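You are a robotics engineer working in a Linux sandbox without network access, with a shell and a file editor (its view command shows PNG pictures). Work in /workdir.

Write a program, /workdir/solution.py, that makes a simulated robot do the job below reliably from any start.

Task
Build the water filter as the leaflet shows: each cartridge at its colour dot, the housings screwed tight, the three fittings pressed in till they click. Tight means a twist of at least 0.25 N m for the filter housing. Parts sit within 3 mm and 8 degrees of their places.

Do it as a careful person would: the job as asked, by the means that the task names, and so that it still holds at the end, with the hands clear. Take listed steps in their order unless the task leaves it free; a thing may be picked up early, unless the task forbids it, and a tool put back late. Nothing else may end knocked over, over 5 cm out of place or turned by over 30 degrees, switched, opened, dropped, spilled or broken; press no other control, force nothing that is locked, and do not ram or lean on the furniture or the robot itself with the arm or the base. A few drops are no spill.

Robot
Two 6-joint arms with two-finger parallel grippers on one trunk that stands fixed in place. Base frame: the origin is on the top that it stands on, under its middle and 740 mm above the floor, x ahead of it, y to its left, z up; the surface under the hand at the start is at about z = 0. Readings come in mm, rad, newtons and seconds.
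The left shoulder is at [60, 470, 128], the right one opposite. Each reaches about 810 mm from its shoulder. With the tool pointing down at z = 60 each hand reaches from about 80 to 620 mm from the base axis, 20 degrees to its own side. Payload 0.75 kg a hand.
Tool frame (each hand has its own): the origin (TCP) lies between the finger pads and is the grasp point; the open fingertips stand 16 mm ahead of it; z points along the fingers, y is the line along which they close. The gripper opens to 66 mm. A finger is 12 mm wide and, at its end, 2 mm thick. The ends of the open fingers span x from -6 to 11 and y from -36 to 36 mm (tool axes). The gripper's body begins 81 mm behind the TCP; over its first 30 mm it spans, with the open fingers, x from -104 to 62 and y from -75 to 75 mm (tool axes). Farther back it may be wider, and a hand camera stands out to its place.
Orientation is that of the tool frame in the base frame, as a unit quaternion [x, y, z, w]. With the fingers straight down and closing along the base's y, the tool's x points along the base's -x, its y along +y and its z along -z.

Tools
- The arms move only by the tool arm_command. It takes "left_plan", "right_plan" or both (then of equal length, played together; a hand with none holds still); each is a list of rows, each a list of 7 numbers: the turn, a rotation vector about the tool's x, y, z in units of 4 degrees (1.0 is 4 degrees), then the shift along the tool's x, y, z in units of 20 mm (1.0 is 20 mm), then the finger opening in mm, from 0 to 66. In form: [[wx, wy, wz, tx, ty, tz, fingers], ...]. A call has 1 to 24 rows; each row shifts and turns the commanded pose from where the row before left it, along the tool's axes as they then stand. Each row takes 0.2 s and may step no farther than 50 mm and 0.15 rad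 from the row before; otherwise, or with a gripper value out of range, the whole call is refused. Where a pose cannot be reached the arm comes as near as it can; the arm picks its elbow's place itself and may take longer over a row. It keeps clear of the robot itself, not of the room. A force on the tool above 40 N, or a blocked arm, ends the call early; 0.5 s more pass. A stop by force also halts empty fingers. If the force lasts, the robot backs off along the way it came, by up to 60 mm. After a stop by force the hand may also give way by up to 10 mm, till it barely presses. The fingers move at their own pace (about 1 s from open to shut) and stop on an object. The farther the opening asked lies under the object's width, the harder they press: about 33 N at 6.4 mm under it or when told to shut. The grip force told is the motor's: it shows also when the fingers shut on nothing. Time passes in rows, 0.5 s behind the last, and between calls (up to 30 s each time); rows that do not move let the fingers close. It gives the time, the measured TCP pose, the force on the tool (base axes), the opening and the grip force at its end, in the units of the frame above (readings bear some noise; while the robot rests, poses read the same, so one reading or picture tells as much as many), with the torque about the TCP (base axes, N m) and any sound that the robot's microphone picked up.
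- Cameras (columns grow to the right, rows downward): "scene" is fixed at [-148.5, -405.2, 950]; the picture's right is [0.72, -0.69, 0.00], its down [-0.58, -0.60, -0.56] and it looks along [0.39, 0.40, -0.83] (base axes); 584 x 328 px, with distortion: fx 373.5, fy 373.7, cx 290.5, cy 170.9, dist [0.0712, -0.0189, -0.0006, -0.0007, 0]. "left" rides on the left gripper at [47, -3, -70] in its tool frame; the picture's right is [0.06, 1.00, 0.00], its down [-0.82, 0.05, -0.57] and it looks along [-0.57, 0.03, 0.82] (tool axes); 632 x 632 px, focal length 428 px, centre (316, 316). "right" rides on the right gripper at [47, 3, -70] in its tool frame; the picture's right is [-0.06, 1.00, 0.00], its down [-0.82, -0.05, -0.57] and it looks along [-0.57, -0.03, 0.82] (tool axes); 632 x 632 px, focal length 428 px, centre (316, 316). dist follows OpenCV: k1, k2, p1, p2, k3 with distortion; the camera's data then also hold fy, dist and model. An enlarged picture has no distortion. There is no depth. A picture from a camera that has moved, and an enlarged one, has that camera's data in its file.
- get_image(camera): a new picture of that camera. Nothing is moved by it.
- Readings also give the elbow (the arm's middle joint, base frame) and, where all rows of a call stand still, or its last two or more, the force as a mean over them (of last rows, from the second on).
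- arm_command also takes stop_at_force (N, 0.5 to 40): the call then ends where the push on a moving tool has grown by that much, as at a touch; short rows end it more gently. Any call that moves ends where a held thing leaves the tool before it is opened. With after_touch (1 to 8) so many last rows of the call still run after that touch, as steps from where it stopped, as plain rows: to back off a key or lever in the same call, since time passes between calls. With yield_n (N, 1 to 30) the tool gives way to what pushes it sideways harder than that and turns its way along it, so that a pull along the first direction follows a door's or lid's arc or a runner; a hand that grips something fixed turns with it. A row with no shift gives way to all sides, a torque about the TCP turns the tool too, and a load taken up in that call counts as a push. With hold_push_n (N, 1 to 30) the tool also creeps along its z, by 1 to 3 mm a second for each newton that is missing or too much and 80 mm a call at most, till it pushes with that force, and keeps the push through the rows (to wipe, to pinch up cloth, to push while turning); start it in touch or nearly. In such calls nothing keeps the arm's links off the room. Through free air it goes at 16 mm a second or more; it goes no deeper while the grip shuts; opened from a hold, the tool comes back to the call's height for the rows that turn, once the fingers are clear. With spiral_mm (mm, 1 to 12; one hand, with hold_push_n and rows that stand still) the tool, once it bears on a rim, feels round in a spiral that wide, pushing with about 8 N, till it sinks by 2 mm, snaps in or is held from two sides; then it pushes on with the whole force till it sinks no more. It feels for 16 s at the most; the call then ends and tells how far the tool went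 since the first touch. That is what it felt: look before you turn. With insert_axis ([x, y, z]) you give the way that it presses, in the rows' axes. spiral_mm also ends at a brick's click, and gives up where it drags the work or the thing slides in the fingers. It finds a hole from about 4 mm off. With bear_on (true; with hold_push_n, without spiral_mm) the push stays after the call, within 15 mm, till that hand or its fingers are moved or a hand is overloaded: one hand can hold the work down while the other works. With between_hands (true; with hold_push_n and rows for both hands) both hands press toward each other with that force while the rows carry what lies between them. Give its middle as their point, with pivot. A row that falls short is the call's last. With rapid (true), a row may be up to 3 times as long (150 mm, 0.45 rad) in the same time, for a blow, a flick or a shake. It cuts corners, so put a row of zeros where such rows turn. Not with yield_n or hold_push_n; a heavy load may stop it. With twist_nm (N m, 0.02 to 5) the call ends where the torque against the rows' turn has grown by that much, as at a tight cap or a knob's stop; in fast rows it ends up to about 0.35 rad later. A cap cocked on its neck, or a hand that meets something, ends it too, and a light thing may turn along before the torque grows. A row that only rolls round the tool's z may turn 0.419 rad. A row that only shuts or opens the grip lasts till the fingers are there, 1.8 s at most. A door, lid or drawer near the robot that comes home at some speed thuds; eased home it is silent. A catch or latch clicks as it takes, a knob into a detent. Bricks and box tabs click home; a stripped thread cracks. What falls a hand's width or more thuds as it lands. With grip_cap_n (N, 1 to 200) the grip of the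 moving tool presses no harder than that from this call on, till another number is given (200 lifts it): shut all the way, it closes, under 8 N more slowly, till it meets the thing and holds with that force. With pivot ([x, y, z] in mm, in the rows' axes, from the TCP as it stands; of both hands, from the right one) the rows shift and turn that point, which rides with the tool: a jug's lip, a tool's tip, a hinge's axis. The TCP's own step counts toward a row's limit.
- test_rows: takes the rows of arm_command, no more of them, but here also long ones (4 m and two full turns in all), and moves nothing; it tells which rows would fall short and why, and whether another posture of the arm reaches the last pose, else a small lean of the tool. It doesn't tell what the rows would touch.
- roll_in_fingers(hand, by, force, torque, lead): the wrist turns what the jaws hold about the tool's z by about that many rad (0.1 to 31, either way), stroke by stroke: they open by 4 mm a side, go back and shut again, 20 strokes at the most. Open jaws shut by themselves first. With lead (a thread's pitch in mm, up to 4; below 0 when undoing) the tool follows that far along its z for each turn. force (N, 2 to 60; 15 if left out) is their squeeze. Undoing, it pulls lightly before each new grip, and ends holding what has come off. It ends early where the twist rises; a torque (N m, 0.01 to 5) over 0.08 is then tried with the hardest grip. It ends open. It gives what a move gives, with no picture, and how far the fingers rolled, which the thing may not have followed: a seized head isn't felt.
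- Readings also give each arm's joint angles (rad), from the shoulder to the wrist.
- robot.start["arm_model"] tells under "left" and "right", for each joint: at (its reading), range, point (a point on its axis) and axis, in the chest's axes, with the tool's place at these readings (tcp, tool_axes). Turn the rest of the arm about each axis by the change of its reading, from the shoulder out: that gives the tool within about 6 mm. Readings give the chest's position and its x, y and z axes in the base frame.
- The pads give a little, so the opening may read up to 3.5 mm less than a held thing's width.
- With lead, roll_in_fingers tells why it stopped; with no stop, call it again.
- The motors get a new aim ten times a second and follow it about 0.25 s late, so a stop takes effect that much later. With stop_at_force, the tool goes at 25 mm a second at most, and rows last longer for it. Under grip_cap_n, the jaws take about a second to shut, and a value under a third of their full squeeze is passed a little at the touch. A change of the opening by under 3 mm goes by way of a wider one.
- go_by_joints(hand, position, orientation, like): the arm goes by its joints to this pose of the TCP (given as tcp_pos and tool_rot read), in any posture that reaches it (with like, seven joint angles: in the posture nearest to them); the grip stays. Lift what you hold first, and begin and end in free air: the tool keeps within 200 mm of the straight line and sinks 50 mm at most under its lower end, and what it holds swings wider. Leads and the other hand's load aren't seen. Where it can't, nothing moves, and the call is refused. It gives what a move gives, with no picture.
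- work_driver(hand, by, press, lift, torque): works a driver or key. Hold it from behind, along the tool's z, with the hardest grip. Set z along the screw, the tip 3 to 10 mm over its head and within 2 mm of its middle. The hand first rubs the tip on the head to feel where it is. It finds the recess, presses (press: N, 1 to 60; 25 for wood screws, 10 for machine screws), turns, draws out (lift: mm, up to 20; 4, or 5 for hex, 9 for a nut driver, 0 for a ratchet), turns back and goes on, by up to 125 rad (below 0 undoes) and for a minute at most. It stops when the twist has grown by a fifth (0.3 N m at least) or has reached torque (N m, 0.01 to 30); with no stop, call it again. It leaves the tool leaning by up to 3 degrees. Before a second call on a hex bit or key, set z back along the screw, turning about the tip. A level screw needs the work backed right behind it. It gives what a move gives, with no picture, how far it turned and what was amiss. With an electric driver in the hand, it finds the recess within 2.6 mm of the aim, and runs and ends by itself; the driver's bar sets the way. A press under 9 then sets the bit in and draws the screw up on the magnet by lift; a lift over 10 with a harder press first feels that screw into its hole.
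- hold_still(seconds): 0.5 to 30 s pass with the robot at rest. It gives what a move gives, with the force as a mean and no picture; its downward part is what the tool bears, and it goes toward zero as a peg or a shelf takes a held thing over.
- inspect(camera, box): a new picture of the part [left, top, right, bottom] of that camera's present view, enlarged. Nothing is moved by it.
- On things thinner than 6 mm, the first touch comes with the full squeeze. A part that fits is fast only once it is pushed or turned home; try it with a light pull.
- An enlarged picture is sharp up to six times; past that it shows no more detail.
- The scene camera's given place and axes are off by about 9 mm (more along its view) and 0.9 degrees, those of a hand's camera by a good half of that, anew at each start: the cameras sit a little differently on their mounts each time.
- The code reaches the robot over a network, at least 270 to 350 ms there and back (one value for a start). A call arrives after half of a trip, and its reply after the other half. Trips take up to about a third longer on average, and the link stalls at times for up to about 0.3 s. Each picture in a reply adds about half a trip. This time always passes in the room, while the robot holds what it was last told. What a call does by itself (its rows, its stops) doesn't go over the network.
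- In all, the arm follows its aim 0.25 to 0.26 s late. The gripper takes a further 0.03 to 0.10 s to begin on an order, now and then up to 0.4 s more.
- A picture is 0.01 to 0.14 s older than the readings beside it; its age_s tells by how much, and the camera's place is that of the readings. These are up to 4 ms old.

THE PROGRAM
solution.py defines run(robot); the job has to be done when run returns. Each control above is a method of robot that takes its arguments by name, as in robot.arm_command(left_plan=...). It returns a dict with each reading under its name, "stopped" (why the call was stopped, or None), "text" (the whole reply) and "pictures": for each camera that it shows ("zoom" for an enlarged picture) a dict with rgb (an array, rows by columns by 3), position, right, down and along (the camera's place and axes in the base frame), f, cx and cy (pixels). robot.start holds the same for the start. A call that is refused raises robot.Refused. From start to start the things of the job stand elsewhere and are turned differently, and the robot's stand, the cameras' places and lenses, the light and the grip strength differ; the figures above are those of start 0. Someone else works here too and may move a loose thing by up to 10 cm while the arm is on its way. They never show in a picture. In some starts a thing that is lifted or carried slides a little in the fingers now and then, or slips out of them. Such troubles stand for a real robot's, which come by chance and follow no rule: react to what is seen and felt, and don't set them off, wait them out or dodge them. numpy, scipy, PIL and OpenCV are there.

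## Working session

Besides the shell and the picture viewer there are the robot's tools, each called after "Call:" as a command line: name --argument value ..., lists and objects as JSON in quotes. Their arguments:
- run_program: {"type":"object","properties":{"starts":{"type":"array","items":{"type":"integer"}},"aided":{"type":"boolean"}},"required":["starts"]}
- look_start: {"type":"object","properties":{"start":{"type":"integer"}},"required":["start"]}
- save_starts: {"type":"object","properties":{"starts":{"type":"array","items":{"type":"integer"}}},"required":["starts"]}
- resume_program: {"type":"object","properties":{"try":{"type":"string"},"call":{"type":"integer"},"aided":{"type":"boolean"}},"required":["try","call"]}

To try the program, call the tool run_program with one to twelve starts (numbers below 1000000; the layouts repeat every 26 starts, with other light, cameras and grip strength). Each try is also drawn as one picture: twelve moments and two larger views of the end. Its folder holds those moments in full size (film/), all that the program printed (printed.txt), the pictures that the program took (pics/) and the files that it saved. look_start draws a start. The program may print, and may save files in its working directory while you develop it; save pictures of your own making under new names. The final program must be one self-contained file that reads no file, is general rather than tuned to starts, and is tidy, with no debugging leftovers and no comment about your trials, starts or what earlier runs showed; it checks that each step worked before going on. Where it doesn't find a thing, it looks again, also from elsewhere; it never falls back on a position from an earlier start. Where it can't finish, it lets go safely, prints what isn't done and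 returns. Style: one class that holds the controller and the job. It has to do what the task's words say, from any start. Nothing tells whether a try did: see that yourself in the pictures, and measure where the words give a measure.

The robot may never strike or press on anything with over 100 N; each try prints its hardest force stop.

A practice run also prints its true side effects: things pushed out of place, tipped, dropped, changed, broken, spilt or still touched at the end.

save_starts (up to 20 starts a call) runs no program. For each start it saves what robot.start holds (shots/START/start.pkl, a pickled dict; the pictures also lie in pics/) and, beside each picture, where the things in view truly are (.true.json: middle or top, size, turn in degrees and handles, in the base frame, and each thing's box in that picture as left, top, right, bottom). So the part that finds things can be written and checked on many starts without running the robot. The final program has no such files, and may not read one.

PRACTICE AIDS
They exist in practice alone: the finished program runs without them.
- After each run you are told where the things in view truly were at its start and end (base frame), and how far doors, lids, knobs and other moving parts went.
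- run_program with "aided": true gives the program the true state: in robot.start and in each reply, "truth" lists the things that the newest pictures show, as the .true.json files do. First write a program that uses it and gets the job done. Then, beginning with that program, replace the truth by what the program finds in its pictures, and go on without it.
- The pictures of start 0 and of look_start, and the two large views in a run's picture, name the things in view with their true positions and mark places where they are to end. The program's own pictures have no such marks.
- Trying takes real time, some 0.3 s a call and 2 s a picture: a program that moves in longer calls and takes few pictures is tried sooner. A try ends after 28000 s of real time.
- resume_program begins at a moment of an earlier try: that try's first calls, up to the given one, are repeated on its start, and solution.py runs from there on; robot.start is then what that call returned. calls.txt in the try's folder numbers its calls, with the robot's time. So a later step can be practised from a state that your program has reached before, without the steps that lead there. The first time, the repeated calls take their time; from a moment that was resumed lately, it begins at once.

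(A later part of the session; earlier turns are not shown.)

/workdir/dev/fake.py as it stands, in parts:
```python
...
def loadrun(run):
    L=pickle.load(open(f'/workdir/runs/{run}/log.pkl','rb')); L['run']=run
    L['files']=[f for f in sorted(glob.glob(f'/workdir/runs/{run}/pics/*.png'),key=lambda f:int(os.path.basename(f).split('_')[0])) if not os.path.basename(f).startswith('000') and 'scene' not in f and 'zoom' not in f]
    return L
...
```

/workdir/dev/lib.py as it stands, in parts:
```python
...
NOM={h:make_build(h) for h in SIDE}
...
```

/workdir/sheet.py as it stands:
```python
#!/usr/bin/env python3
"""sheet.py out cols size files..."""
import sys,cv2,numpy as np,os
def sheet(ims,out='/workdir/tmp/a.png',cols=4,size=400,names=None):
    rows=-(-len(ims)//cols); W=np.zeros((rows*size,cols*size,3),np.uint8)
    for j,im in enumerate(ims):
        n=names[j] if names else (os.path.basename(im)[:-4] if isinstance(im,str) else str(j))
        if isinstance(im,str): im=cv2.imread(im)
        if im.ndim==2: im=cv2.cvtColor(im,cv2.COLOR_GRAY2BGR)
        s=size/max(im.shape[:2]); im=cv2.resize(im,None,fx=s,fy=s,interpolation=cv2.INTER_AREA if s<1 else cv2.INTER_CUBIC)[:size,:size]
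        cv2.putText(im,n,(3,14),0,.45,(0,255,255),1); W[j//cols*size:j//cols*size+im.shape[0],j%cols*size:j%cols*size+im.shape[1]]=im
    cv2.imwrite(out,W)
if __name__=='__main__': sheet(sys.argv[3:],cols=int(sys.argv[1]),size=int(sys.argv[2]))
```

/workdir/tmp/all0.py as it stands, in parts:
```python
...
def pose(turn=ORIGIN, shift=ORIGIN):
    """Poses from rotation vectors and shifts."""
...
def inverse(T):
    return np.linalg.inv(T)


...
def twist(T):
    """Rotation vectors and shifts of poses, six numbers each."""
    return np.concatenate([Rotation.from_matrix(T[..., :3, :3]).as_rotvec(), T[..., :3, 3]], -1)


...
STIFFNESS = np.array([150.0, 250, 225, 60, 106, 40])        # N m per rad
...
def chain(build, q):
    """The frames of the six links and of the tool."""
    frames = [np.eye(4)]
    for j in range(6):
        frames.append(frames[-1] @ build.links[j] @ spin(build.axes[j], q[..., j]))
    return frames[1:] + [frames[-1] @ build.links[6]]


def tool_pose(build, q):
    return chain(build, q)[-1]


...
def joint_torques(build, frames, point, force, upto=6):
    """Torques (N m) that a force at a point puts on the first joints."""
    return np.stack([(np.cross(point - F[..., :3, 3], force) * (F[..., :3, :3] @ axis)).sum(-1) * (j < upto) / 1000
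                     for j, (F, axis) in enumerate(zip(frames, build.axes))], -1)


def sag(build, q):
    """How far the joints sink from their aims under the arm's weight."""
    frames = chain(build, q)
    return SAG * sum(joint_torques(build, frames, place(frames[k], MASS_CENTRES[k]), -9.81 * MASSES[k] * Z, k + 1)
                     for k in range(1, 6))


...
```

```bash
cd /workdir/dev; cat src/d_vision.py; cat vf.py lib.py
```

```text
# --------------------------------------------------------------------------------------------------------- vision

RANDOM = np.random.default_rng(0)
CELL = 3.0
FINGER_PATCHES = (np.s_[540:600, 5:25], np.s_[540:600, -20:-2], np.s_[330:350, 10:50], np.s_[330:350, -50:-10])


def project(view, points):
    """Pixels of points that are given in the camera's frame."""
    return view.focal * points[..., :2] / np.maximum(points[..., 2:], 5) + view.centre


def pixel(image, spots):
    """The values of an image nearest to some spots; spots outside take the border's."""
    limit = np.array(image.shape[1::-1]) - 1
    columns, rows = np.moveaxis(np.clip(spots + 0.5, 0, limit).astype(int), -1, 0)
    return image[rows, columns]


def blot_out(mask, view, points):
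    """Clears a view's mask where the convex body over some points of the room shows."""
    local = apply(inverse(view.camera), points)
    if (local[:, 2] > 5).any():
        cv2.fillConvexPoly(mask, cv2.convexHull(project(view, local[local[:, 2] > 5]).astype(np.int32)), 0)


def make_view(picture, tool, mount, gap):
    """A hand camera's picture, white-balanced on the grey fingers, with a mask of what these leave free."""
    image = cv2.GaussianBlur(np.asarray(picture["rgb"], np.float32), (0, 0), 0.7)
    grey = np.median(np.concatenate([image[patch].reshape(-1, 3) for patch in FINGER_PATCHES]), 0) + 1
    view = Record(image=image * np.clip(grey.mean() / grey, 0.8, 1.25), camera=tool @ mount, fields={}, hidden_by=[],
                  focal=picture["f"], centre=np.array([picture["cx"], picture["cy"]]) - 0.5)
    free = np.pad(np.ones(np.subtract(image.shape[:2], 2), np.uint8), 1)
    for sign in (-1, 1) if gap is not None else ():
        blot_out(free, view, apply(tool, (FINGER_CORNERS + gap / 2 * Y) * (1, sign, 1)))
    view.free = view.vacant = cv2.erode(free, np.ones((11, 11))) > 0
    view.grain = np.median(norm(image[::3, 2::3] - image[::3, :-2:3], axis=-1)) / 2 + 0.3
    return view


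def edge_field(image, blur, valid):
    """For each pixel the doubled direction across the nearby edge, as a complex number of size 0 to 1."""
    gx, gy = (cv2.Sobel(image, cv2.CV_32F, *order, scale=1 / 8) for order in ((1, 0), (0, 1)))
    xx, yy, xy = (cv2.GaussianBlur(cv2.transform(a * b, np.ones((1, 3))) * valid, (0, 0), blur)
                  for a, b in ((gx, gx), (gy, gy), (gx, gy)))
    floor = 2 * float(np.median(np.r_[(xx + yy)[valid][::7], 0])) + 1 / blur
    return (xx - yy + 2j * xy) / (xx + yy + floor) * valid


def tint_match(colours, tint):
    """How well colours agree with a tint, from 0 to 1."""
    r, g, b = np.moveaxis(np.log(np.maximum(colours, 0) + 8), -1, 0)
    level = colours.mean(-1)
    if tint in ("white", "grey", "black"):
        plain = ramp(np.maximum(np.maximum(b - r, g - r), 0.5 * (r - b)), 0.17, 0.07)
        return plain * {"white": ramp(level, 90, 140), "grey": 1, "black": ramp(level, 135, 100)}[tint]
    if tint == "board":
        return ramp(g - r, 0.02, 0.07) * ramp(g - b, -0.03, 0.02) * ramp(level, 170, 140)
    if tint == "orange":
        return ramp(r - b, 0.3, 0.55) * ramp(g - b, 0.12, 0.25)
    if tint == "green":
        return ramp(g - r, 0.2, 0.35) * ramp(g - b, 0.12, 0.25)
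    if tint == "blue":
        return ramp(b - r, 0.35, 0.55) * ramp(b - g, 0.15, 0.28)
    return ramp(r - g, 0.3, 0.55) * ramp(g - b, 0.28, 0.15)


def in_sight(view, points):
    """Which points of the room are in the picture and hidden neither by the fingers nor by known things."""
    seen = pixel(view.free, project(view, apply(inverse(view.camera), points)))
    if view.hidden_by and seen.any():
        rays = np.linspace(points[seen], view.camera[:3, 3], 40)[1:-4]
        girth = np.outer(ramp(np.arange(len(rays)), 0, 5), norm(rays[1] - rays[0], axis=1) / 2.5)
        seen[seen] = (clearance(rays, view.hidden_by, 10.0) > girth).all(0)
    return seen


def seen_outline(view, shape, T):
    """The outline of a shape at T as the view has it, in the room's frame."""
    points, directions = outline(shape, place(inverse(T), view.camera[:3, 3]))
    points, directions = apply(T, points), directions @ T[:3, :3].T
    seen = in_sight(view, points)
    return points[seen], directions[seen]


def seen_colours(view, shape, T):
    """The colours that a view has on the skin of a shape at T, and the tints that belong there."""
    skin = shape.skin[shape.skin[:, 6] > 0]
    rays = unit(place(inverse(T), view.camera[:3, 3]) - skin[:, :3])
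    facing = (rays * skin[:, 3:6]).sum(1) > 0.35
    skin, rays = skin[facing], rays[facing]
    skin = skin[distance_to(shape, skin[:, None, :3] + rays[:, None] * np.geomspace(1, 130, 12)[:, None]).min(1) > 0]
    points = apply(T, skin[:, :3])
    seen = in_sight(view, points)
    return pixel(view.image, project(view, apply(inverse(view.camera), points[seen]))), skin[seen, 6].astype(int)


def colour_score(views, shape, T):
    colours, tints = (np.concatenate(parts) for parts in zip(*(seen_colours(view, shape, T) for view in views)))
    shares = [tint_match(colours[tints == k], TINTS[k]).mean() for k in set(tints) if (tints == k).sum() > 4]
    return sum(shares) / max(len(shares), 1)


def agreement(view, spots, ahead, blur):
    """How well the picture's edges at some spots run toward the spots ahead of them, from -1 to 1."""
    if blur not in view.fields:
        view.fields[blur] = edge_field(view.image, blur, view.free)
    return -(pixel(view.fields[blur], spots) * (unit(ahead - spots) @ (1, -1j)) ** 2).real


def course_score(views, shape, T, blur):
    """How well the pictures' edges run along the outline. Unlike their places, this holds for shiny things too."""
    scores = []
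    for view in views:
        points, directions = seen_outline(view, shape, T)
        spots = project(view, apply(inverse(view.camera), np.array([points, points + directions])))
        scores += list(agreement(view, *spots, blur))
    return sum(scores) / max(len(scores), 20)


def search_pose(views, shape, T, about, spread):
    """The pose near T at which the outline follows the pictures' edges best; it varies in the frame about."""
    back, marks = inverse(about), []
    for view in views:
        points, directions = seen_outline(view, shape, T)
        some = RANDOM.permutation(len(points))[:110]
        marks.append(apply(back, np.r_[points[some], points[some] + directions[some]]))
    best = np.zeros((1, 6))
    for share, count in ((1, 1500), (0.4, 500), (0.16, 400), (0.06, 300), (0.025, 200)):
        tries = np.r_[best, best[RANDOM.integers(len(best), size=count)] + share * RANDOM.normal(size=(count, 6))]
        poses, total = about @ untwist(tries * spread), 0
        for view, mark in zip(views, marks):
            if len(mark):
                spots, ahead = np.split(project(view, apply(inverse(view.camera) @ poses, mark)), 2, axis=1)
                blur = (1.2, 3.0, 7.0)[np.searchsorted((4, 18), np.median(abs(spots[-30:] - spots[0])))]
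                total = total + agreement(view, spots, ahead, blur).sum(1)
        score = 2 * total / max(sum(map(len, marks)), 1) - 0.002 * (tries ** 2).sum(1)
        best = tries[np.argsort(-score)[:count // 100]]
    return about @ untwist(best[0] * spread) @ back @ T


def match_edges(view, shape, T, reach):
    """Looks across the outline for the picture's edges, within about reach pixels.

    Gives the outline's points, the gradients of their misses (pixels per mm), the misses, and how clearly each
    was found (0 to 1).
    """
    points, directions = seen_outline(view, shape, T)
    if not len(points):
        return points, points, np.zeros(0), np.zeros(0)
    local = apply(inverse(view.camera), points)
    spots = project(view, local)
    course = unit(project(view, local + 0.1 * directions @ view.camera[:3, :3]) - spots)
    normal = course[:, ::-1] * (1, -1)
    steps = np.arange(-2 * reach - 1.5, 2 * reach + 1.6, 0.5)
    grid = spots[:, None] + normal[:, None] * steps[:, None]
    strips = [cv2.remap(view.image, (grid + side * course[:, None]).astype(np.float32), None, cv2.INTER_CUBIC)
              for side in (-1.5, 0, 1.5)]
    profile = sum(strips) / 3
    slope = norm(profile[:, 2:] - profile[:, :-2], axis=-1)
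    before, peak, after = slope[:, :-2], slope[:, 1:-1], slope[:, 2:]
    askew = norm(strips[2] - strips[0], axis=-1)[:, 2:-2] / 3
    real = (peak >= before) & (peak > after) & (peak > 2.2 * view.grain) & (askew < 0.6 * peak)
    merit = real * pixel(view.free, grid[:, 2:-2]) * peak ** 0.7 * np.exp(-0.5 * (steps[2:-2] / reach) ** 2)
    at = np.arange(len(points)), merit.argmax(1)
    misses = steps[2:-2][at[1]] + 0.25 * (before - after)[at] / np.minimum((before - 2 * peak + after)[at], -1e-6)
    gradients = np.c_[normal, -(normal * local[:, :2]).sum(1) / local[:, 2]] * view.focal / local[:, 2:]
    found = (merit[at] > 0) * ramp(peak[at] / view.grain, 2, 5) * ramp(askew[at] / (peak[at] + 1e-6), 0.45, 0.2)
    return points, gradients @ view.camera[:3, :3].T, misses * (found > 0), found


def fit_pose(views, shape, guess, about, spread, search=True):
    """Fits a shape to pictures. It may lie off the guess by spread (three turns, three shifts) in the frame about.

    Gives the pose, the share of the outline that lies on edges, the number of outline points in sight, and the
    information that the pictures hold on a twist in the room's frame.
    """
    spread, back = np.asarray(spread, float), inverse(about)
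    T = search_pose(views, shape, guess, about, spread) if search else guess
    for reach in (3.0, 2.0, 1.5, 1.2, 1.0):
        points, gradients, misses, found = map(np.concatenate, zip(*(match_edges(v, shape, T, reach) for v in views)))
        J = np.c_[np.cross(points, gradients), gradients]
        scaled, offset, step = J @ adjoint(about) * spread, twist(back @ T @ inverse(guess) @ about) / spread, 0 * spread
        for _ in range(4):
            weights = found / (1 + ((misses - scaled @ step) / (0.4 * reach)) ** 2)
            weighted = scaled.T * weights * min(1, 40 * len(views) / max(weights.sum(), 1))    # edges err together
            step = np.linalg.solve(weighted @ scaled + np.eye(6), weighted @ misses - offset)
        T = about @ untwist(step * spread) @ back @ T
    good = found * ramp(abs(misses - scaled @ step), 1.1, 0.5)
    return Record(pose=T, quality=good.sum() / max(len(good), 20), count=len(good), information=(J.T * weights) @ J)


def make_sighting(hand, q, view, fit, floor):
    """A fit as calibrate takes it; floor is the least doubt in its turn and in its shift."""
    A = adjoint(fit.pose)
    doubt = inverse(A.T @ fit.information @ A + np.diag([10] * 3 + [1e-4] * 3)) / 2 + np.diag(np.repeat(floor, 3)) ** 2
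    return Record(hand=hand, q=q, pose=inverse(view.camera) @ fit.pose, weights=np.linalg.cholesky(inverse(doubt)).T)


def level_maps(views, level, corner, size, tints):
    """What the views show on a level plane, cell by cell: whether it is seen, its edges and its tints."""
    maps = {name: np.zeros(size[::-1], np.float32) for name in ("seen", "cos", "sin", *tints)}
    for view in views:
        eye = view.camera[:3, 3]
        height = max(eye[2] - level, 1)
        first, last = (np.clip((eye[:2] + side * (1.1 * height + 100) - corner) / CELL, 0, size).astype(int) for side in (-1, 1))
        if min(last - first) < 4:
            continue
        x, y = corner + CELL * first
        rays = inverse(view.camera)[:3] @ [[CELL / 2, 0, x], [0, CELL / 2, y], [0, 0, level], [0, 0, 1]]
        warp = np.r_[view.focal * rays[:2] + np.outer(view.centre, rays[2]), rays[2:]]
        smooth = cv2.GaussianBlur(view.image, (0, 0), min(0.17 * CELL * view.focal / height, 4))
        flat, free = (cv2.warpPerspective(image, warp, (2 * (last - first)).tolist(), flags=cv2.INTER_LINEAR | cv2.WARP_INVERSE_MAP,
                                          borderMode=cv2.BORDER_REPLICATE) for image in (smooth, view.vacant.astype(np.uint8)))
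        rows, columns = np.ogrid[:flat.shape[0], :flat.shape[1]]
        free = (free > 0) & (rays[2, 0] * columns + rays[2, 1] * rows + rays[2, 2] > 20)
        field = edge_field(flat, 1.3, free)[::2, ::2]
        layers = dict(seen=1, cos=field.real, sin=field.imag, **{tint: tint_match(flat[::2, ::2], tint) for tint in tints})
        for name, layer in layers.items():
            maps[name][first[1]:last[1], first[0]:last[0]] += layer * free[::2, ::2]
    return {name: np.minimum(layer, 1) if name == "seen" else layer / (maps["seen"] + 0.3) for name, layer in maps.items()}


def stencil(shape, rest):
    """A resting shape from above: some outline points with their directions, and some skin points with tints."""
    eye = place(inverse(rest), 600 * Z)
    points, directions = outline(shape, eye)
    edges = np.c_[apply(rest, points), directions @ rest[:3, :3].T]
    skin = shape.skin[(shape.skin[:, 6] > 0) & (shape.skin[:, 3:6] @ rest[2, :3] > 0.4)]
    skin = skin[distance_to(shape, skin[:, None, :3] + np.outer(np.geomspace(1, 130, 12), rest[2, :3])).min(1) > 0]
    edges = edges[abs(edges[:, 5]) < 0.95]
    headings = np.round(np.arctan2(edges[:, 4], edges[:, 3]) * 4 / np.pi).astype(int) % 4
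    rare_first = np.argsort(RANDOM.random(len(edges)) * np.bincount(headings)[headings] ** 0.6)
    return edges[rare_first[:80]], RANDOM.permutation(np.c_[apply(rest, skin[:, :3]), skin[:, 6]])[:30]


def likely_poses(views, kind, rest, low, high, count):
    """The places between the corners low and high where a thing at rest matches the views best: (score, pose)."""
    edges, paint = stencil(kind.shape, rest)
    radius = norm(np.r_[edges[:, :2], paint[:, :2]], axis=1).max()
    border, (width, depth) = int(radius / CELL) + 2, ((high - low) / CELL).astype(int)
    heights = np.r_[edges[:, 2], paint[:, 2]]
    layers = np.round((heights - np.median(heights)) / max(9, np.ptp(heights) / 7))
    maps = {layer: level_maps(views, heights[layers == layer].mean(), low - border * CELL,
                              (width + 2 * border, depth + 2 * border),
                              {TINTS[int(k)] for k in paint[layers[len(edges):] == layer, 3]}) for layer in set(layers)}
    turns = 1 if kind.is_round and rest[2, 2] > 0.9 else int(np.clip(radius, 20, 90))
    best, best_yaw = np.full((depth, width), -1, np.float32), np.zeros((depth, width))
    for yaw in round_angles(turns):
        cells = np.round(apply(spin(Z, yaw), np.r_[edges[:, :3], paint[:, :3]])[:, :2] / CELL).astype(int) + border
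        course = 2 * (np.arctan2(edges[:, 4], edges[:, 3]) + yaw)
        edge, tint, seen = np.zeros((3, depth, width), np.float32)
        for i, ((x, y), layer) in enumerate(zip(cells, layers)):
            terms = ([("cos", -np.cos(course[i]), edge), ("sin", -np.sin(course[i]), edge)] if i < len(edges) else
                     [(TINTS[int(paint[i - len(edges), 3])], 1, tint), ("seen", 1, seen)])
            for name, weight, total in terms:
                cv2.scaleAdd(maps[layer][name][y:y + depth, x:x + width], float(weight), total, total)
        share = np.maximum(seen / len(paint), 0.7)
        score = (edge / len(edges) / share + 0.1) * (tint / len(paint) / share + 0.15)
        best_yaw[score > best] = yaw
        best = np.maximum(best, score)
    rows, columns = np.nonzero((best == cv2.dilate(best, np.ones((9, 9)))) & (best > 0.1))
    return [(best[y, x], pose(best_yaw[y, x] * Z, (*(low + CELL * np.array([x, y])), 0)) @ rest)
            for y, x in sorted(zip(rows, columns), key=lambda cell: -best[cell])[:count]]


def best_views(views, kind, T, count=3):
    """The views that show most of a thing at T, and largest."""
    points = apply(T, RANDOM.permutation(kind.points)[:30])
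    worth = [in_sight(view, points).mean() / norm(view.camera[:3, 3] - points.mean(0)) for view in views]
    return [views[i] for i in np.argsort(worth)[::-1][:count] if worth[i] >= 0.3 * max(worth)]


def promise(views, kind, T):
    """A quick measure of how well a thing near T agrees with the views."""
    views = best_views(views, kind, T)
    return course_score(views, kind.shape, T, 3.0) * (0.1 + colour_score(views, kind.shape, T))


def fit_thing(views, kind, guess, about, spread):
    """As fit_pose; the fit's merit tells how well both outline and colours agree."""
    fit = max((fit_pose(views, kind.shape, guess, about, spread, search) for search in (False, True)),
              key=lambda fit: fit.quality)
    fit.merit = ((fit.quality + course_score(views, kind.shape, fit.pose, 1.2)) / 2
                 * (0.1 + colour_score(views, kind.shape, fit.pose)))
    keep(views, kind, guess, fit)
    return fit


def fit_resting(views, kind, guess, reach=4.0):
    """Fits a thing that rests within about reach mm of the guess."""
    size, lean = norm(kind.shape.high - kind.shape.low), 0.025 * reach if kind is SPOUT else 0.006
    yaw = 0.001 if kind.is_round and abs(guess[2, 2]) > 0.9 else min(3 * reach / size, 0.3)
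    return fit_thing(best_views(views, kind, guess), kind, guess, moved(place(guess, kind.shape.middle)),
                     (lean, lean, yaw, reach, reach, 1 + lean * size / 3))


def table_edge(views, axis, inner, outer):
    """Where, between inner and outer along x (0) or y (1), the table top ends; inner if that does not show."""
    corner, size = np.array([150.0, -550]), np.array([170, 366])
    corner[axis], size[axis] = min(inner, outer), abs(outer - inner) / CELL
    maps = level_maps(views, 0, corner, size, ())
    strength = (1 - 2 * axis) * maps["cos"].sum(axis) / np.maximum(maps["seen"].sum(axis), 30)
    places = corner[axis] + CELL * np.flatnonzero(strength > max(0.8 * strength.max(), 0.4))
    return min(places, key=lambda value: abs(value - inner), default=inner)

"""vf.py size run:fit,fit run:v12 ..."""
from fake import *
ims=[];names=[];size=int(sys.argv[1])
for a in sys.argv[2:]:
    run,ks=a.split(':'); L=loadrun(run.replace('_','_start'))
    for k in ks.split(','):
        if k[0]=='v': ims.append(np.clip(getview(L,int(k[1:])%len(L['views'])).image[...,::-1],0,255).astype(np.uint8)); names.append(run+':'+k); continue
        full=k.endswith('f'); f=L['fits'][int(k.rstrip('f'))]
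        for i in f['views']: ims.append(draw(getview(L,i),[(KINDS[f['kind']].shape,f['pose'])],crop=not full,size=size)); names.append(f'{run}:{k} v{i}')
sheet(ims,cols=min(len(ims),max(1,1600//size)),size=size,names=names)
import sys,glob,json,os,pickle,time
sys.path.insert(0,'/workdir')
from sheet import sheet
_src=''.join(open(f).read() for f in sorted(glob.glob('/workdir/dev/src/*.py'))); _f=f'/workdir/tmp/all{os.getpid()%4}.py'; open(_f,'w').write(_src); exec(compile(_src,_f,'exec'))
np.set_printoptions(precision=2,suppress=True,linewidth=200)
NOM={h:make_build(h) for h in SIDE}
def camT(p):
    M=np.array([p['right'],p['down'],p['along']]).T; u,_,v=np.linalg.svd(M); T=moved(p['position']); T[:3,:3]=u@v; return T
def load(run):
    L=pickle.load(open(f'/workdir/runs/{run}/log.pkl','rb'))
    fs=[f for f in sorted(glob.glob(f'/workdir/runs/{run}/pics/*.png'),key=lambda f:int(os.path.basename(f).split('_')[0])) if not os.path.basename(f).startswith('000')]
    out=[]
    for e in L:
        for c,p in e['pics'].items():
            f=fs.pop(0); p=dict(p); p['file']=f; p['name']=os.path.basename(f)[:-4]; p['rgb']=cv2.imread(f)[...,::-1].copy(); p['h']=e['args'].get('camera'); p['last']=e['last']; p['zoom']=c=='zoom'; p['truth']=e['r'].get('truth'); p['n']=e['n']
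            out.append(p)
    return out
def draw(view,items,s=1,crop=False,size=None,gain=1):
    """items: (shape,T); green = on an edge"""
    pts=[]
    for shape,T in items:
        P,g,m,f=match_edges(view,shape,T,1.0); pts+=list(zip(project(view,apply(inverse(view.camera),P)),(f>.4)&(abs(m)<.9)))
    o=np.zeros(2); w=632
    if crop and pts:
        U=np.array([p[0] for p in pts]); w=np.ptp(U,axis=0).max()*1.15+16; o=(U.max(0)+U.min(0))/2-w/2
    if size: s=size/w
    im=cv2.warpAffine(np.clip(view.image[...,::-1]*gain,0,255).astype(np.uint8),np.array([[s,0,-o[0]*s],[0,s,-o[1]*s]]),(int(w*s),)*2,flags=cv2.INTER_CUBIC)
    for u,ok in pts: cv2.circle(im,tuple(int(x) for x in np.round((u-o)*s*16)),18,(0,255,0) if ok else (0,0,255),-1,cv2.LINE_AA,4)
    return im
```

```bash
cd /workdir/dev; head -60 ../runs/018_start8/events.txt | cut -c1-150; ls ../runs/014_start2 ../runs/014_start2/film; cat fr3.py
```

```text
[1] fit#0 seal m0.53 q0.53 n137 [-0.2 -0.5 -0.9] true-[6.  0.  0.4]
[1] hold [ 1.62 -2.07  0.13 -0.11  0.34  0.8 ]
[1] fit#1 base m0.66 q0.66 n223 [-0.2  0.1 -0.1] true-[ 5.7 -0.1  0.1]
[1] base [-0.1  -0.15 -0.27]
[1] offset [-2.54  2.53 42.34]
[1] =====
[6] fit#2 seal m0.53 q0.49 n137 [ 0. -0. -0.] true-[5.6 0.  0.5]
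[6] hold [ 0.01 -0.05  0.01  0.01  0.01  0.03]
[6] fit#3 base m0.63 q0.71 n237 [ 0.   0.2 -0.3] true-[ 5.7 -0.2  0.3]
[6] base [ 0.01  0.12 -0.1 ]
[6] offset [-0.59 -0.01 21.35]
[6] miss [-0.59 -0.01  3.35]
[8] miss [-0.31  0.5   1.39]
[10] miss [-0.41  0.93  1.46]
[12] miss [0.3  0.5  1.68]
[14] miss [-0.66  0.25  1.5 ]
[16] miss [-0.57  0.93  0.47]
[20] RESULT [-1.58  3.85 17.  ] [0.2 0.6 2.1]
[20] =====
[27] fit#4 seal m0.54 q0.52 n137 [ 0.  0. -0.] true-[ 6.5 -0.4  0.4]
[27] hold [-0.   -0.09  0.    0.02  0.   -0.  ]
[27] fit#5 base m0.66 q0.71 n231 [ 0.  -0.  -0.3] true-[ 5.7 -0.2  0.3]
[27] base [-0.03 -0.04 -0.02]
[27] offset [ 0.43  0.34 21.49]
[27] miss [0.43 0.34 3.49]
[29] miss [-0.58  0.22  1.57]
[31] miss [-0.29  0.15  1.18]
[33] miss [-0.46  0.45  1.59]
[35] miss [-0.25  0.73  2.04]
[37] miss [-0.56  2.04  1.01]
[41] RESULT [ 0.04  2.46 15.81] [-1.9  2.3 -0.5]
[41] =====
[46] fit#6 seal m0.52 q0.49 n136 [0. 0. 0.] true-[ 5.9 -0.4 -0.2]
[46] hold [ 0.07  0.05  0.01  0.01  0.02 -0.02]
[46] fit#7 base m0.60 q0.71 n232 [ 0.   0.  -0.2] true-[ 5.7 -0.2  0.2]
[46] base [-0.03  0.06  0.06]
[46] offset [-1.17  0.72 20.07]
[46] miss [-1.17  0.72  2.07]
[48] miss [-1.42  1.65  3.61]
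[50] miss [-0.59  1.16  3.96]
[52] miss [-0.15  0.86  3.98]
[54] miss [0.23 0.9  4.13]
[56] miss [0.64 1.3  3.73]
[60] RESULT [-0.24  2.59 18.03] [-0.6  0.4  0.8]
[60] =====
[66] fit#8 seal m0.51 q0.48 n137 [-0. -0. -0.] true-[6.4 0.1 0.6]
[66] hold [-0.08  0.07 -0.02 -0.05 -0.03  0.01]
[66] fit#9 base m0.64 q0.70 n234 [-0.1 -0.1 -0.3] true-[ 5.9 -0.2  0.3]
[66] base [-0.15 -0.08 -0.07]
[66] offset [-0.01 -0.1  21.26]
[66] miss [-0.01 -0.1   3.26]
[68] miss [-0.35  1.33  2.06]
[70] miss [0.18 0.7  3.06]
[72] miss [0.45 1.04 1.11]
[74] miss [-0.29  0.25 -0.02]
[76] RESULT [-0.48  1.62 15.87] [-2.4  3.3  0.6]
[76] =====
[82] fit#10 seal m0.55 q0.53 n137 [ 0.  0. -0.] true-[ 6.2 -0.2 -0.2]
[82] hold [ 0.04 -0.13  0.02  0.05  0.02  0.01]
[82] fit#11 base m0.64 q0.70 n230 [ 0.1 -0.  -0.2] true-[ 5.8 -0.1  0.2]
../runs/014_start2:
calls.txt
events.txt
film
film.png
log.pkl
pics
printed.txt
solution.py

../runs/014_start2/film:
00_0s.png
01_25s.png
02_47s.png
03_69s.png
04_90s.png
05_115s.png
06_131s.png
07_158s.png
08_191s.png
09_253s.png
10_302s.png
11_347s.png
exec(open('fr1.py').read().split("for run in")[0])
np.set_printoptions(precision=1)
L=pickle.load(open(f'/workdir/runs/{sys.argv[1]}/log.pkl','rb')); h='right'
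for i,e in enumerate(L):
    if not eval(sys.argv[2]): continue
    if e['name']=='get_image':
        X=inv(getT(e['last'],h))@camT(e['pics'][h]); print('   cam',np.round(X[:3,3],2),1000*rv(MOUNT[h][:3,:3].T@X[:3,:3])); continue
    r=e['r']; c=ik(h,e['cmd'][h]); q=getq(r,h); tau=jac(h,q).T@np.r_[r[h+'_contact_force'],r[h+'_ft_torque']]
    print(i,e['name'][0],np.round((c-q)*1000).astype(int),r[h+'_tcp_pos'],np.round(np.array(r[h+'_contact_force'])).astype(int),np.round(tau*100).astype(int))
```

```bash
cd /workdir/dev; cat > j1.py <<'E'
from fake import *
L=loadrun(sys.argv[1]); h=sys.argv[2]; a,b=int(sys.argv[3]),int(sys.argv[4])
V={v['call']:v for v in L['views']}; B=NOM[h]; last=None
np.set_printoptions(precision=1,formatter={'float':lambda x:f'{x:5.1f}'})
for i,c in enumerate(L['calls']):
    if not a<=i+1<=b or i+1 not in V or V[i+1]['hand']!=h: continue
    q=V[i+1]['q']; aim=c['aim'][h]
    if last is not None: print(i+1,'daim',(aim-last[1])*1000,'dq',(q-last[0])*1000,'lead',(aim+sag(B,q)-q)*1000,'b',c['bias'][h][[1,4]]*1000)
    last=q,aim
print(q)
E
python j1.py 018_start8 left 1 80
```

```text
6 daim [ 15.7  -3.7  55.1 -48.3 -62.8  34.6] dq [ 21.3  12.7  50.8 -48.5 -55.9  35.4] lead [ -0.5  -6.3  14.7  -0.5  -8.4  -0.1] b [ -7.4  -7.0]
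8 daim [ -0.5   5.4  -2.6   1.8   0.2  -1.5] dq [  0.2   4.6  -1.4   1.5  -1.6   0.4] lead [ -1.2  -5.5  13.4  -0.3  -6.6  -2.0] b [ -7.4  -7.0]
10 daim [  0.2   0.8  -1.4  -0.7   1.3   0.4] dq [ -0.5   0.2  -0.6   1.3  -1.4  -0.3] lead [ -0.5  -4.9  12.6  -2.4  -3.9  -1.4] b [ -6.7  -7.0]
12 daim [ -0.5   1.0  -0.6   1.4  -0.3  -0.3] dq [  0.2   0.3  -1.3   2.1   4.7  -0.0] lead [ -1.2  -4.1  13.3  -3.2  -8.9  -1.7] b [ -6.6  -8.8]
14 daim [  0.2   0.9  -1.3   0.5   0.1  -0.0] dq [ -0.2   2.3  -3.2  -4.2   3.2   0.1] lead [ -0.8  -5.5  15.2   1.6 -12.1  -1.8] b [ -6.8  -8.8]
16 daim [ -0.2   1.6  -3.2   0.6   3.3   0.1] dq [  0.0   2.0  -0.1   1.4  -3.5  -0.2] lead [ -1.0  -5.9  12.1   0.7  -5.3  -1.5] b [ -7.4  -8.8]
18 daim [  0.0  -1.5  -0.1  -0.2   1.4  -0.2] dq [  0.2   0.0  -0.8  -0.1  -0.1   0.3] lead [ -1.2  -7.5  12.8   0.6  -3.8  -1.9] b [ -7.4  -8.4]
20 daim [  0.2  15.6  -0.7  -0.1  -9.6   0.3] dq [ -0.5   7.6  -7.5   0.5  -6.0  -0.5] lead [ -0.5   0.6  19.6  -0.1  -7.4  -1.2] b [ -7.4  -8.4]
27 daim [  0.6 -23.1   8.9  -1.6   2.6   0.6] dq [  2.6 -16.7  13.9  -2.3   5.7   4.2] lead [ -2.5  -6.0  14.6   0.7 -10.5  -4.9] b [ -7.0  -8.6]
29 daim [  0.5   5.9  -2.6  -2.1   0.7   1.7] dq [ -0.3   6.5  -4.7  -4.2   3.2   0.0] lead [ -1.7  -6.7  16.8   2.8 -13.0  -3.2] b [ -7.0  -8.6]
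31 daim [ -0.3   2.6  -4.7  -0.3   4.5   0.0] dq [ -0.1   1.6  -1.5   1.4   2.2  -0.4] lead [ -1.9  -5.6  13.5   1.1 -10.8  -2.8] b [ -6.9  -8.6]
33 daim [ -0.1   0.9  -1.5  -0.2   2.2  -0.4] dq [ -0.1   0.3  -1.9  -0.0   0.9  -0.1] lead [ -1.9  -4.9  13.9   0.9  -9.5  -3.0] b [ -6.8  -8.6]
35 daim [ -0.1   1.2  -1.9  -0.0   2.5  -0.1] dq [ -0.1   1.2  -3.7   1.8   3.6   0.2] lead [ -1.8  -5.0  15.7  -1.0 -10.6  -3.4] b [ -6.7 -10.1]
37 daim [ -0.1   2.2  -3.7   1.8   2.2   0.2] dq [ -0.3   4.5  -4.4   1.2  -2.0  -0.3] lead [ -1.7  -7.2  16.4  -0.4  -6.4  -2.9] b [ -6.9  -9.7]
39 daim [ -0.3   1.8  -4.4   1.2   5.9  -0.3] dq [ -0.2  -0.4  -5.1   1.7  11.9  -0.0] lead [ -1.8  -5.0  17.1  -0.9 -12.5  -3.1] b [ -6.7 -11.1]
41 daim [ -0.2  13.8  -5.1   1.7  -3.5  -0.0] dq [  0.2  11.2  -3.0   1.8  -6.0  -0.2] lead [ -2.2  -2.3  15.1  -1.0 -10.0  -3.0] b [ -6.7 -11.1]
46 daim [  1.2 -32.4  23.0  -3.4 -14.8   1.6] dq [ -1.5 -23.1  26.1  -4.8 -20.8   1.4] lead [  0.5 -11.8  12.0   0.4  -3.9  -2.8] b [-12.0  -7.2]
48 daim [ -1.2   3.7   0.0   3.6  -0.6   1.3] dq [ -0.0   0.6  -6.4   0.4   4.0  -0.4] lead [ -0.7  -8.7  18.4   3.6  -8.5  -1.1] b [-10.6  -7.7]
50 daim [ -0.0   4.9  -6.4   2.7   6.7  -0.4] dq [  0.1  -0.6  -0.3   2.9   4.1  -0.2] lead [ -0.8  -3.2  12.4   3.4  -6.0  -1.3] b [-10.6  -7.7]
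52 daim [  0.1   0.2  -0.3  -1.2   1.6  -0.2] dq [ -0.0   0.3  -0.6   1.7   2.7  -0.0] lead [ -0.7  -3.3  12.7   0.6  -7.1  -1.5] b [-10.6  -7.7]
54 daim [ -0.0   0.4  -0.6   1.7   0.7  -0.0] dq [ -0.0   0.2  -1.0   1.9   1.6  -0.1] lead [ -0.7  -3.1  13.0   0.3  -8.0  -1.4] b [-10.6  -7.7]
56 daim [ -0.0   0.6  -1.0  -0.1   0.4  -0.1] dq [  0.1   0.5   0.4   2.4  -1.9  -0.1] lead [ -0.8  -3.1  11.6  -2.2  -5.7  -1.4] b [-10.6  -7.7]
58 daim [  0.1  -0.2   0.4   0.3  -0.1  -0.1] dq [ -0.1   1.2  -3.4  -3.8   3.9   0.1] lead [ -0.6  -4.5  15.5   2.0  -9.7  -1.6] b [-10.6  -7.7]
60 daim [ -0.1   9.4  -3.4   0.3  -2.8   0.1] dq [  0.2   9.6  -2.7   1.6  -6.5   0.2] lead [ -0.9  -4.6  14.7   0.6  -6.0  -1.7] b [-10.6  -7.7]
66 daim [  2.8 -14.9  13.6  -7.2  -7.7   2.6] dq [  2.0 -15.2  16.1  -7.6  -3.8   0.5] lead [ -0.2  -4.4  12.2   1.1  -9.8   0.5] b [ -6.0  -9.3]
68 daim [ -0.3   4.7  -0.2   0.6  -2.1  -2.0] dq [ -0.2   3.8  -2.5   1.2  -4.8  -0.5] lead [ -0.3  -3.4  14.5   0.5  -7.1  -1.0] b [ -6.0  -9.3]
70 daim [ -0.2   1.4  -2.5   1.2   2.8  -0.5] dq [ -0.1  -0.7  -2.3   1.8   6.9   0.1] lead [ -0.4  -1.4  14.3  -0.1 -11.2  -1.6] b [ -4.7 -10.2]
72 daim [ -0.1   2.7  -2.3   0.2   1.1   0.1] dq [ -0.1   3.8  -0.1   1.9  -2.4  -0.2] lead [ -0.4  -2.5  12.1  -1.8  -7.8  -1.3] b [ -4.7 -10.2]
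74 daim [ -0.1   0.1  -0.1  -0.1   0.8  -0.2] dq [  0.2   2.5  -0.3  -5.0   2.0   0.4] lead [ -0.7  -4.9  12.3   3.1  -9.1  -1.9] b [ -5.9 -11.2]
76 daim [  0.2  14.6  -0.3  -1.3  -7.2   0.4] dq [ -0.4   6.1  -3.5   2.1  -3.9  -0.8] lead [ -0.2   3.7  15.6  -0.3 -12.4  -0.7] b [ -5.9 -11.2]
[  1.0   0.6   1.2  -0.0   1.2  -1.1]
```

```bash
cd /workdir/dev; cat > j2.py <<'E'
from fake import *
import matplotlib; matplotlib.use('Agg'); import matplotlib.pyplot as plt
E
python j2.py 2>&1 | tail -1; cat > j2.py <<'E'
from fake import *
def series(run,h):
    L=loadrun(run); V={v['call']:v for v in L['views']}; B=NOM[h]; out=[]; trim=np.zeros(3)
    for i,c in enumerate(L['calls']):
        r=c['r']
        if h+'_tcp_pos' not in r: continue
        T=pose(Rotation.from_quat(r[h+'_tool_rot']).as_rotvec(),r[h+'_tcp_pos']); q=np.delete(r[h+'_joint angles'],2) if len(r[h+'_joint angles'])==7 else np.array(r[h+'_joint angles'])
        fr=chain(B,q); tau=joint_torques(B,fr,fr[-1][:3,3],np.array(r[h+'_contact_force']))+np.array([F[:3,:3]@a@r[h+'_ft_torque'] for F,a in zip(fr,B.axes)])
        lead=c['aim'][h]+sag(B,q)-q; b=lead+tau/STIFFNESS
        T1,T2=tool_pose(B,q),tool_pose(B,q+b)
        out.append((i+1,r['clock'],c['name'],q,lead*1000,-tau/STIFFNESS*1000,b*1000,np.r_[(T2-T1)[:3,3],1000*twist(T2@inverse(T1))[:3]],h+'_plan' in c['args']))
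    return out
np.set_printoptions(precision=1,formatter={'float':lambda x:f'{x:3.0f}'})
if __name__=='__main__':
  for o in series(sys.argv[1],sys.argv[2])[eval('np.s_['+sys.argv[3]+']')]: print(o[0],round(o[1]),o[2][0],'*' if o[-1] else ' ','F',o[5],'b',o[6],'cart',o[7])
E
python j2.py 018_start8 left 0:24; python j2.py 014_start8 left ::2
```

```text
ModuleNotFoundError: No module named 'matplotlib'
2 270 a * F [ -0   1   2  -1   2  -1] b [ -3   3  -0  -1   1  -0] cart [  1   1  -2   4   1   2]
3 272 a * F [  0  -0   2   0   3   0] b [  2  -7  -1   0  -0  -1] cart [ -0  -1   4  -8  -5  -3]
4 275 a * F [  1   0  -0   1  -1  -0] b [ -2   0   5  -2  -1  -0] cart [  0   2  -2   5   1   1]
5 276 a * F [  0  -1  -2   1  -3   1] b [ -1  -2   8  -1  -2  -2] cart [ -0   2  -1   4   1  -1]
7 279 a * F [  1  -3  -6   1  -7  -0] b [ -2   3  10   1   4  -2] cart [ -1   4  -5  14  10   0]
9 282 a * F [ -0  -1  -3  -0  -5  -0] b [ -1   1   6  -1   1  -2] cart [ -1   2  -2   7   4  -1]
11 284 a * F [  2  -0  -4   2  -6   0] b [ -3  -0   8  -4   1  -3] cart [  1   3  -2   9   2  -0]
13 286 a * F [  1  -1  -4   1  -6   0] b [ -2  -1  11   2  -3  -3] cart [ -1   2  -3   5   5  -0]
15 289 a * F [ -1  -2  -3  -2  -3  -1] b [ -1   0   8   3  -2  -2] cart [ -1   1  -3   3   6  -0]
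17 291 a * F [  3  -1   2   2   3  -0] b [ -4  -3   3  -0  -3  -2] cart [  2   1   1  -2  -2   1]
19 294 a * F [  2   4   2   2  -1   0] b [ -3   1   8  -1  -2  -3] cart [  0   3  -3   7   3  -0]
21 296 a * F [  3  -1   1   3   3   1] b [ -5 -10   8  -2  -5  -4] cart [  2   2   3  -5  -5   1]
22 298 a * F [ -1  -1   1  -1   3  -1] b [  2  -8   4   3  -7  -2] cart [ -1  -2   3 -11  -3  -4]
23 300 a * F [  2   1   2   2   2  -0] b [ -4  -1   6  -1  -3  -2] cart [  2   2  -1   2   0   2]
24 302 a * F [  2  -2  -3   2  -4  -0] b [ -4   0   9   0  -2  -4] cart [  1   3  -3   6   4  -0]
25 304 a * F [  1   2   1   0   1  -1] b [ -3  -2   4   1  -1  -1] cart [  1   1  -0   0   1   2]
26 305 a * F [  2  -2  -5   2  -6  -0] b [ -4  -0  11  -0  -1  -4] cart [  0   4  -3   9   5  -0]
28 308 a * F [  1  -1  -4   0  -6  -1] b [ -3  -0  11   4  -3  -2] cart [ -1   2  -3   5   8   2]
30 311 a * F [ -0  -3  -5  -1  -6  -0] b [ -2   0   9   3  -0  -3] cart [ -1   2  -3   7   7  -0]
32 313 a * F [ -1  -3  -4  -1  -4  -1] b [ -2   1   8   3   0  -3] cart [ -1   2  -3   6   7  -0]
34 315 a * F [ -0  -2  -3  -0  -3   0] b [ -2   1   9   1  -3  -4] cart [ -0   2  -3   6   5  -1]
36 318 a * F [ -1   1   2  -2   2  -1] b [ -1  -4   6   3  -4  -2] cart [ -0   0   0  -3   1  -0]
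38 320 a * F [ -3  -4  -6  -3  -7  -0] b [ -0   2  11   2  -2  -3] cart [ -2   2  -4   8   8  -2]
40 323 a * F [ -1  -2  -4  -1  -6  -1] b [ -2   4   9   1  -1  -3] cart [ -1   3  -5  10   7  -0]
1 1 g   F [ -0  -1  -1  -0   0   1] b [ -0   1  -1   0   5   1] cart [ -0   0   0   2   3   1]
3 6 g   F [ -2   1   4  -3   5  -1] b [ -6 -10   0   3   2  -4] cart [ -3   2   3  -2  -8   1]
5 14 a * F [ -1   1  -0  -0  -2   1] b [  7   8   0  -1   6   6] cart [ -2  -2  -3   9  15  -6]
9 26 a * F [  0  -2  -5   0  -9  -1] b [ -5  21 -19   3  22  -3] cart [  2   1  -5  19  15   1]
13 34 a * F [  3   1   5   3   6   1] b [  4 -12   2  -7  -5   9] cart [ -1   1   5 -10 -11   5]
17 44 a * F [ -1  -1  -4  -3  -6  -0] b [ -5  11  -6   8  12   4] cart [  1   0  -4  11  15  11]
21 53 a * F [ -2   3   5  -1   7   0] b [-666 -332 264 204  23 1319] cart [-19 215  23 -646  99 1804]
23 61 a   F [ -1  -1   1  -2   4   0] b [ -3  -6   5   2  -3   5] cart [ -1   1   0  -4  -3   7]
26 72 a   F [  0  -1   1   0   2   0] b [ -3  -6   4   0  -1   3] cart [ -1   1   1  -1  -3   6]
30 81 a   F [ -2   1   1  -4   1   1] b [  1  -7   1   4  -0   3] cart [ -2  -1   2  -5  -6  -0]
33 90 a   F [  0  -0   0   1   1   0] b [ -1  -4   2  -1   2   3] cart [ -2   1   0  -0   1   5]
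37 99 a   F [  0   0   0   0  -0   0] b [ -1  -4   2  -0   3   3] cart [ -2   1   0  -1   1   4]
41 108 a   F [ -1  -1  -1  -1   1   0] b [  2  -1   3   1   2   2] cart [ -1  -1  -1  -1   4  -0]
44 118 a * F [  1   1   1   1   0   1] b [  6   4   9  -0   0   6] cart [ -2  -1  -4   7  15  -2]
48 127 a * F [  1   1   3  -0   4   1] b [ -4   2   2  -7  -1   8] cart [  1   3  -2   2   7  14]
52 136 a * F [ -0  -1  -3   3  -3  -1] b [  9   7  -2  -3   3  -6] cart [ -2  -1  -2   7  -3 -14]
56 144 a * F [ -2   1   5  -3  10  -1] b [-110 -68 111 -556 -174 -1853] cart [123  99  31 823 -481 -1451]
59 152 a * F [ -3  -0   4   2   8  -0] b [ -2  -9  -5  -5  -2  -2] cart [ -1   2   6   0 -16   1]
62 162 a   F [ -0  -0   4  -0   6   0] b [ -7  -8   1   5  -2   2] cart [ -2   1   2  -6  -9   6]
66 170 a   F [  0   1   3   1   3   0] b [ -8  -7  -0   4   0   1] cart [ -2   2   2  -4  -7   7]
70 178 a   F [  0   0   1   1   1   1] b [ -6  -5   0   2   2   1] cart [ -2   1   1  -2  -2   6]
74 187 a   F [ -1   0   2  -1   2   0] b [ -5  -5  -2   3   1   0] cart [ -1   1   2  -4  -6   3]
77 228 a   F [  0  -0   1   0   1  -1] b [ -3  -1  -2   2   3  -0] cart [ -1   0   1  -2   0   1]
79 235 a * F [ -0   2   1   0  -0   0] b [  6   9   6   0   1   3] cart [ -3  -1  -6   6  15  -3]
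83 244 a * F [  1   0   1   1   2   0] b [ -2  -1  -2  -2   0  -3] cart [  1   1   1   2  -4  -1]
86 250 a * F [ -2  -0   0  -2   0   1] b [ -5   7   8   1   1  -1] cart [ -2   3  -5   6  15   5]
88 254 a * F [ -2   0  -2  -2  -4  -0] b [ -3   9  -4   5   7  -3] cart [ -0   1  -3   2  13   3]
90 259 a * F [ -2  -3  -1  -1   1   1] b [  2 -13  -5  -4   4   2] cart [  1  -1   7  -3 -15  -1]
92 267 a * F [ -1   1  -0  -1  -2  -1] b [  5  14   1   2   3   0] cart [ -3  -0  -8  14  11  -5]
95 272 a * F [  2   2   1   3  -0   1] b [  3   6   9   3  -1   3] cart [ -3   1  -6  11  10   0]
97 275 a * F [ -0  -2  -2  -0  -1   1] b [  4  -9  12   2  -4  -1] cart [ -3   0   1  -1   1  -5]
100 280 a * F [ -7  19   9  -6  -7  -0] b [  1  -8  16   5 -16   2] cart [ -2  -0  -0 -10   0   2]
102 284 a * F [ -4  -3  -2  -3   0   0] b [ -3 -13   2  10  -3   2] cart [  0  -1   6 -17   0   7]
104 287 a * F [ -3  -2   1  -2   3  -0] b [ -3 -12  13  -1 -11   2] cart [  1   2   3  -9  -6   5]
107 291 a * F [ -1   1   6   0   9   1] b [ -6 -17   1   1  -5   1] cart [  4   0   9 -19 -11   8]
109 294 a * F [ -2  -2   1  -1   4  -1] b [ -5 -13   6   1  -9  -4] cart [  3   0   5 -14  -9   0]
111 299 a * F [  0  -3  -2  -1   1  -1] b [  3 -14   2   3  -3  -3] cart [ -1  -2   7 -14  -5  -5]
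113 302 a * F [  1   0   5   0   8  -1] b [  2 -15   3   4  -5   0] cart [ -1  -2   7 -17  -6  -1]
115 304 a * F [ -1   1   5  -1   8   1] b [  5 -14  -3   5   3  -2] cart [ -2  -3   8 -15  -4  -5]
118 309 a * F [  1  -2   1   1   4  -0] b [ -9 -16  11   8  -9  -9] cart [  3   2   5 -15  -3   3]
120 312 a * F [  1  -0   5  -0   8  -1] b [ -8 -15   8  -2 -12  -1] cart [  4   2   6 -15 -13   7]
122 316 a * F [ -0  13   9  -1   1   1] b [  4  -3   6   1  -6   4] cart [ -2  -1  -0  -3   0   0]
124 319 a * F [ -1  -2   1  -1   3   0] b [  6 -12  10   4  -7   1] cart [ -4  -2   3  -9  -2  -4]
127 324 a * F [ -1  -0  -2  -0  -4   1] b [ 11  13  -3  -2  12   7] cart [ -6  -1  -6  19  11  -4]
129 328 a * F [ -2  16   9  -1  -4   2] b [ -3   3   5   7  -4  -3] cart [ -0   1  -3  -1   7   3]
131 331 a * F [  2  -0   3   1   5  -2] b [ -9 -13  10   1  -6  -8] cart [  3   3   4  -7  -5   1]
134 335 a * F [  2   1   6   1   9  -1] b [-11 -19   4   2  -8  -5] cart [  5   2   9 -19 -12   7]
136 338 a * F [ -2  -5  -2  -0   1   1] b [ -3  -9  -4   1   3   2] cart [  2  -0   6  -8  -5   5]
138 343 a * F [  1  -1   5   1   9   1] b [  5 -14   2   2  -3   2] cart [ -2  -2   7 -14  -6  -1]
140 345 a * F [  2  -0   2   1   3  -0] b [  4 -13   5  -0  -8   7] cart [ -1  -2   5 -13  -8   3]
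143 350 a * F [  2  -1   5   0   9  -0] b [-10 -13  -1   5  -2  -5] cart [  5   1   7 -15  -7   7]
145 353 a * F [  4   3   6   2   8   0] b [-10 -16   8  -3 -10  -1] cart [  5   3   6 -12 -14   9]
147 357 a * F [ -1   6   4  -2   1   0] b [  5   5   7   5  -2  -3] cart [ -4  -0  -4   5   9  -6]
149 361 a * F [ -1  -3  -1   0   1   0] b [  6 -10   9   1  -7  -3] cart [ -3  -1   3  -7  -5  -7]
152 365 a * F [  2   3   2   2   1   0] b [  4   3   8  -0  -3  -3] cart [ -3   1  -4   7   4  -7]
154 369 a * F [ -1   3   2  -1   0  -1] b [  7   3   7   1  -1  -5] cart [ -4  -1  -4   7   6 -12]
156 373 a * F [ -1  19  10  -4  -4  -0] b [ -2  -2   8   2  -9  -1] cart [  1   1  -1  -3  -1   3]
```

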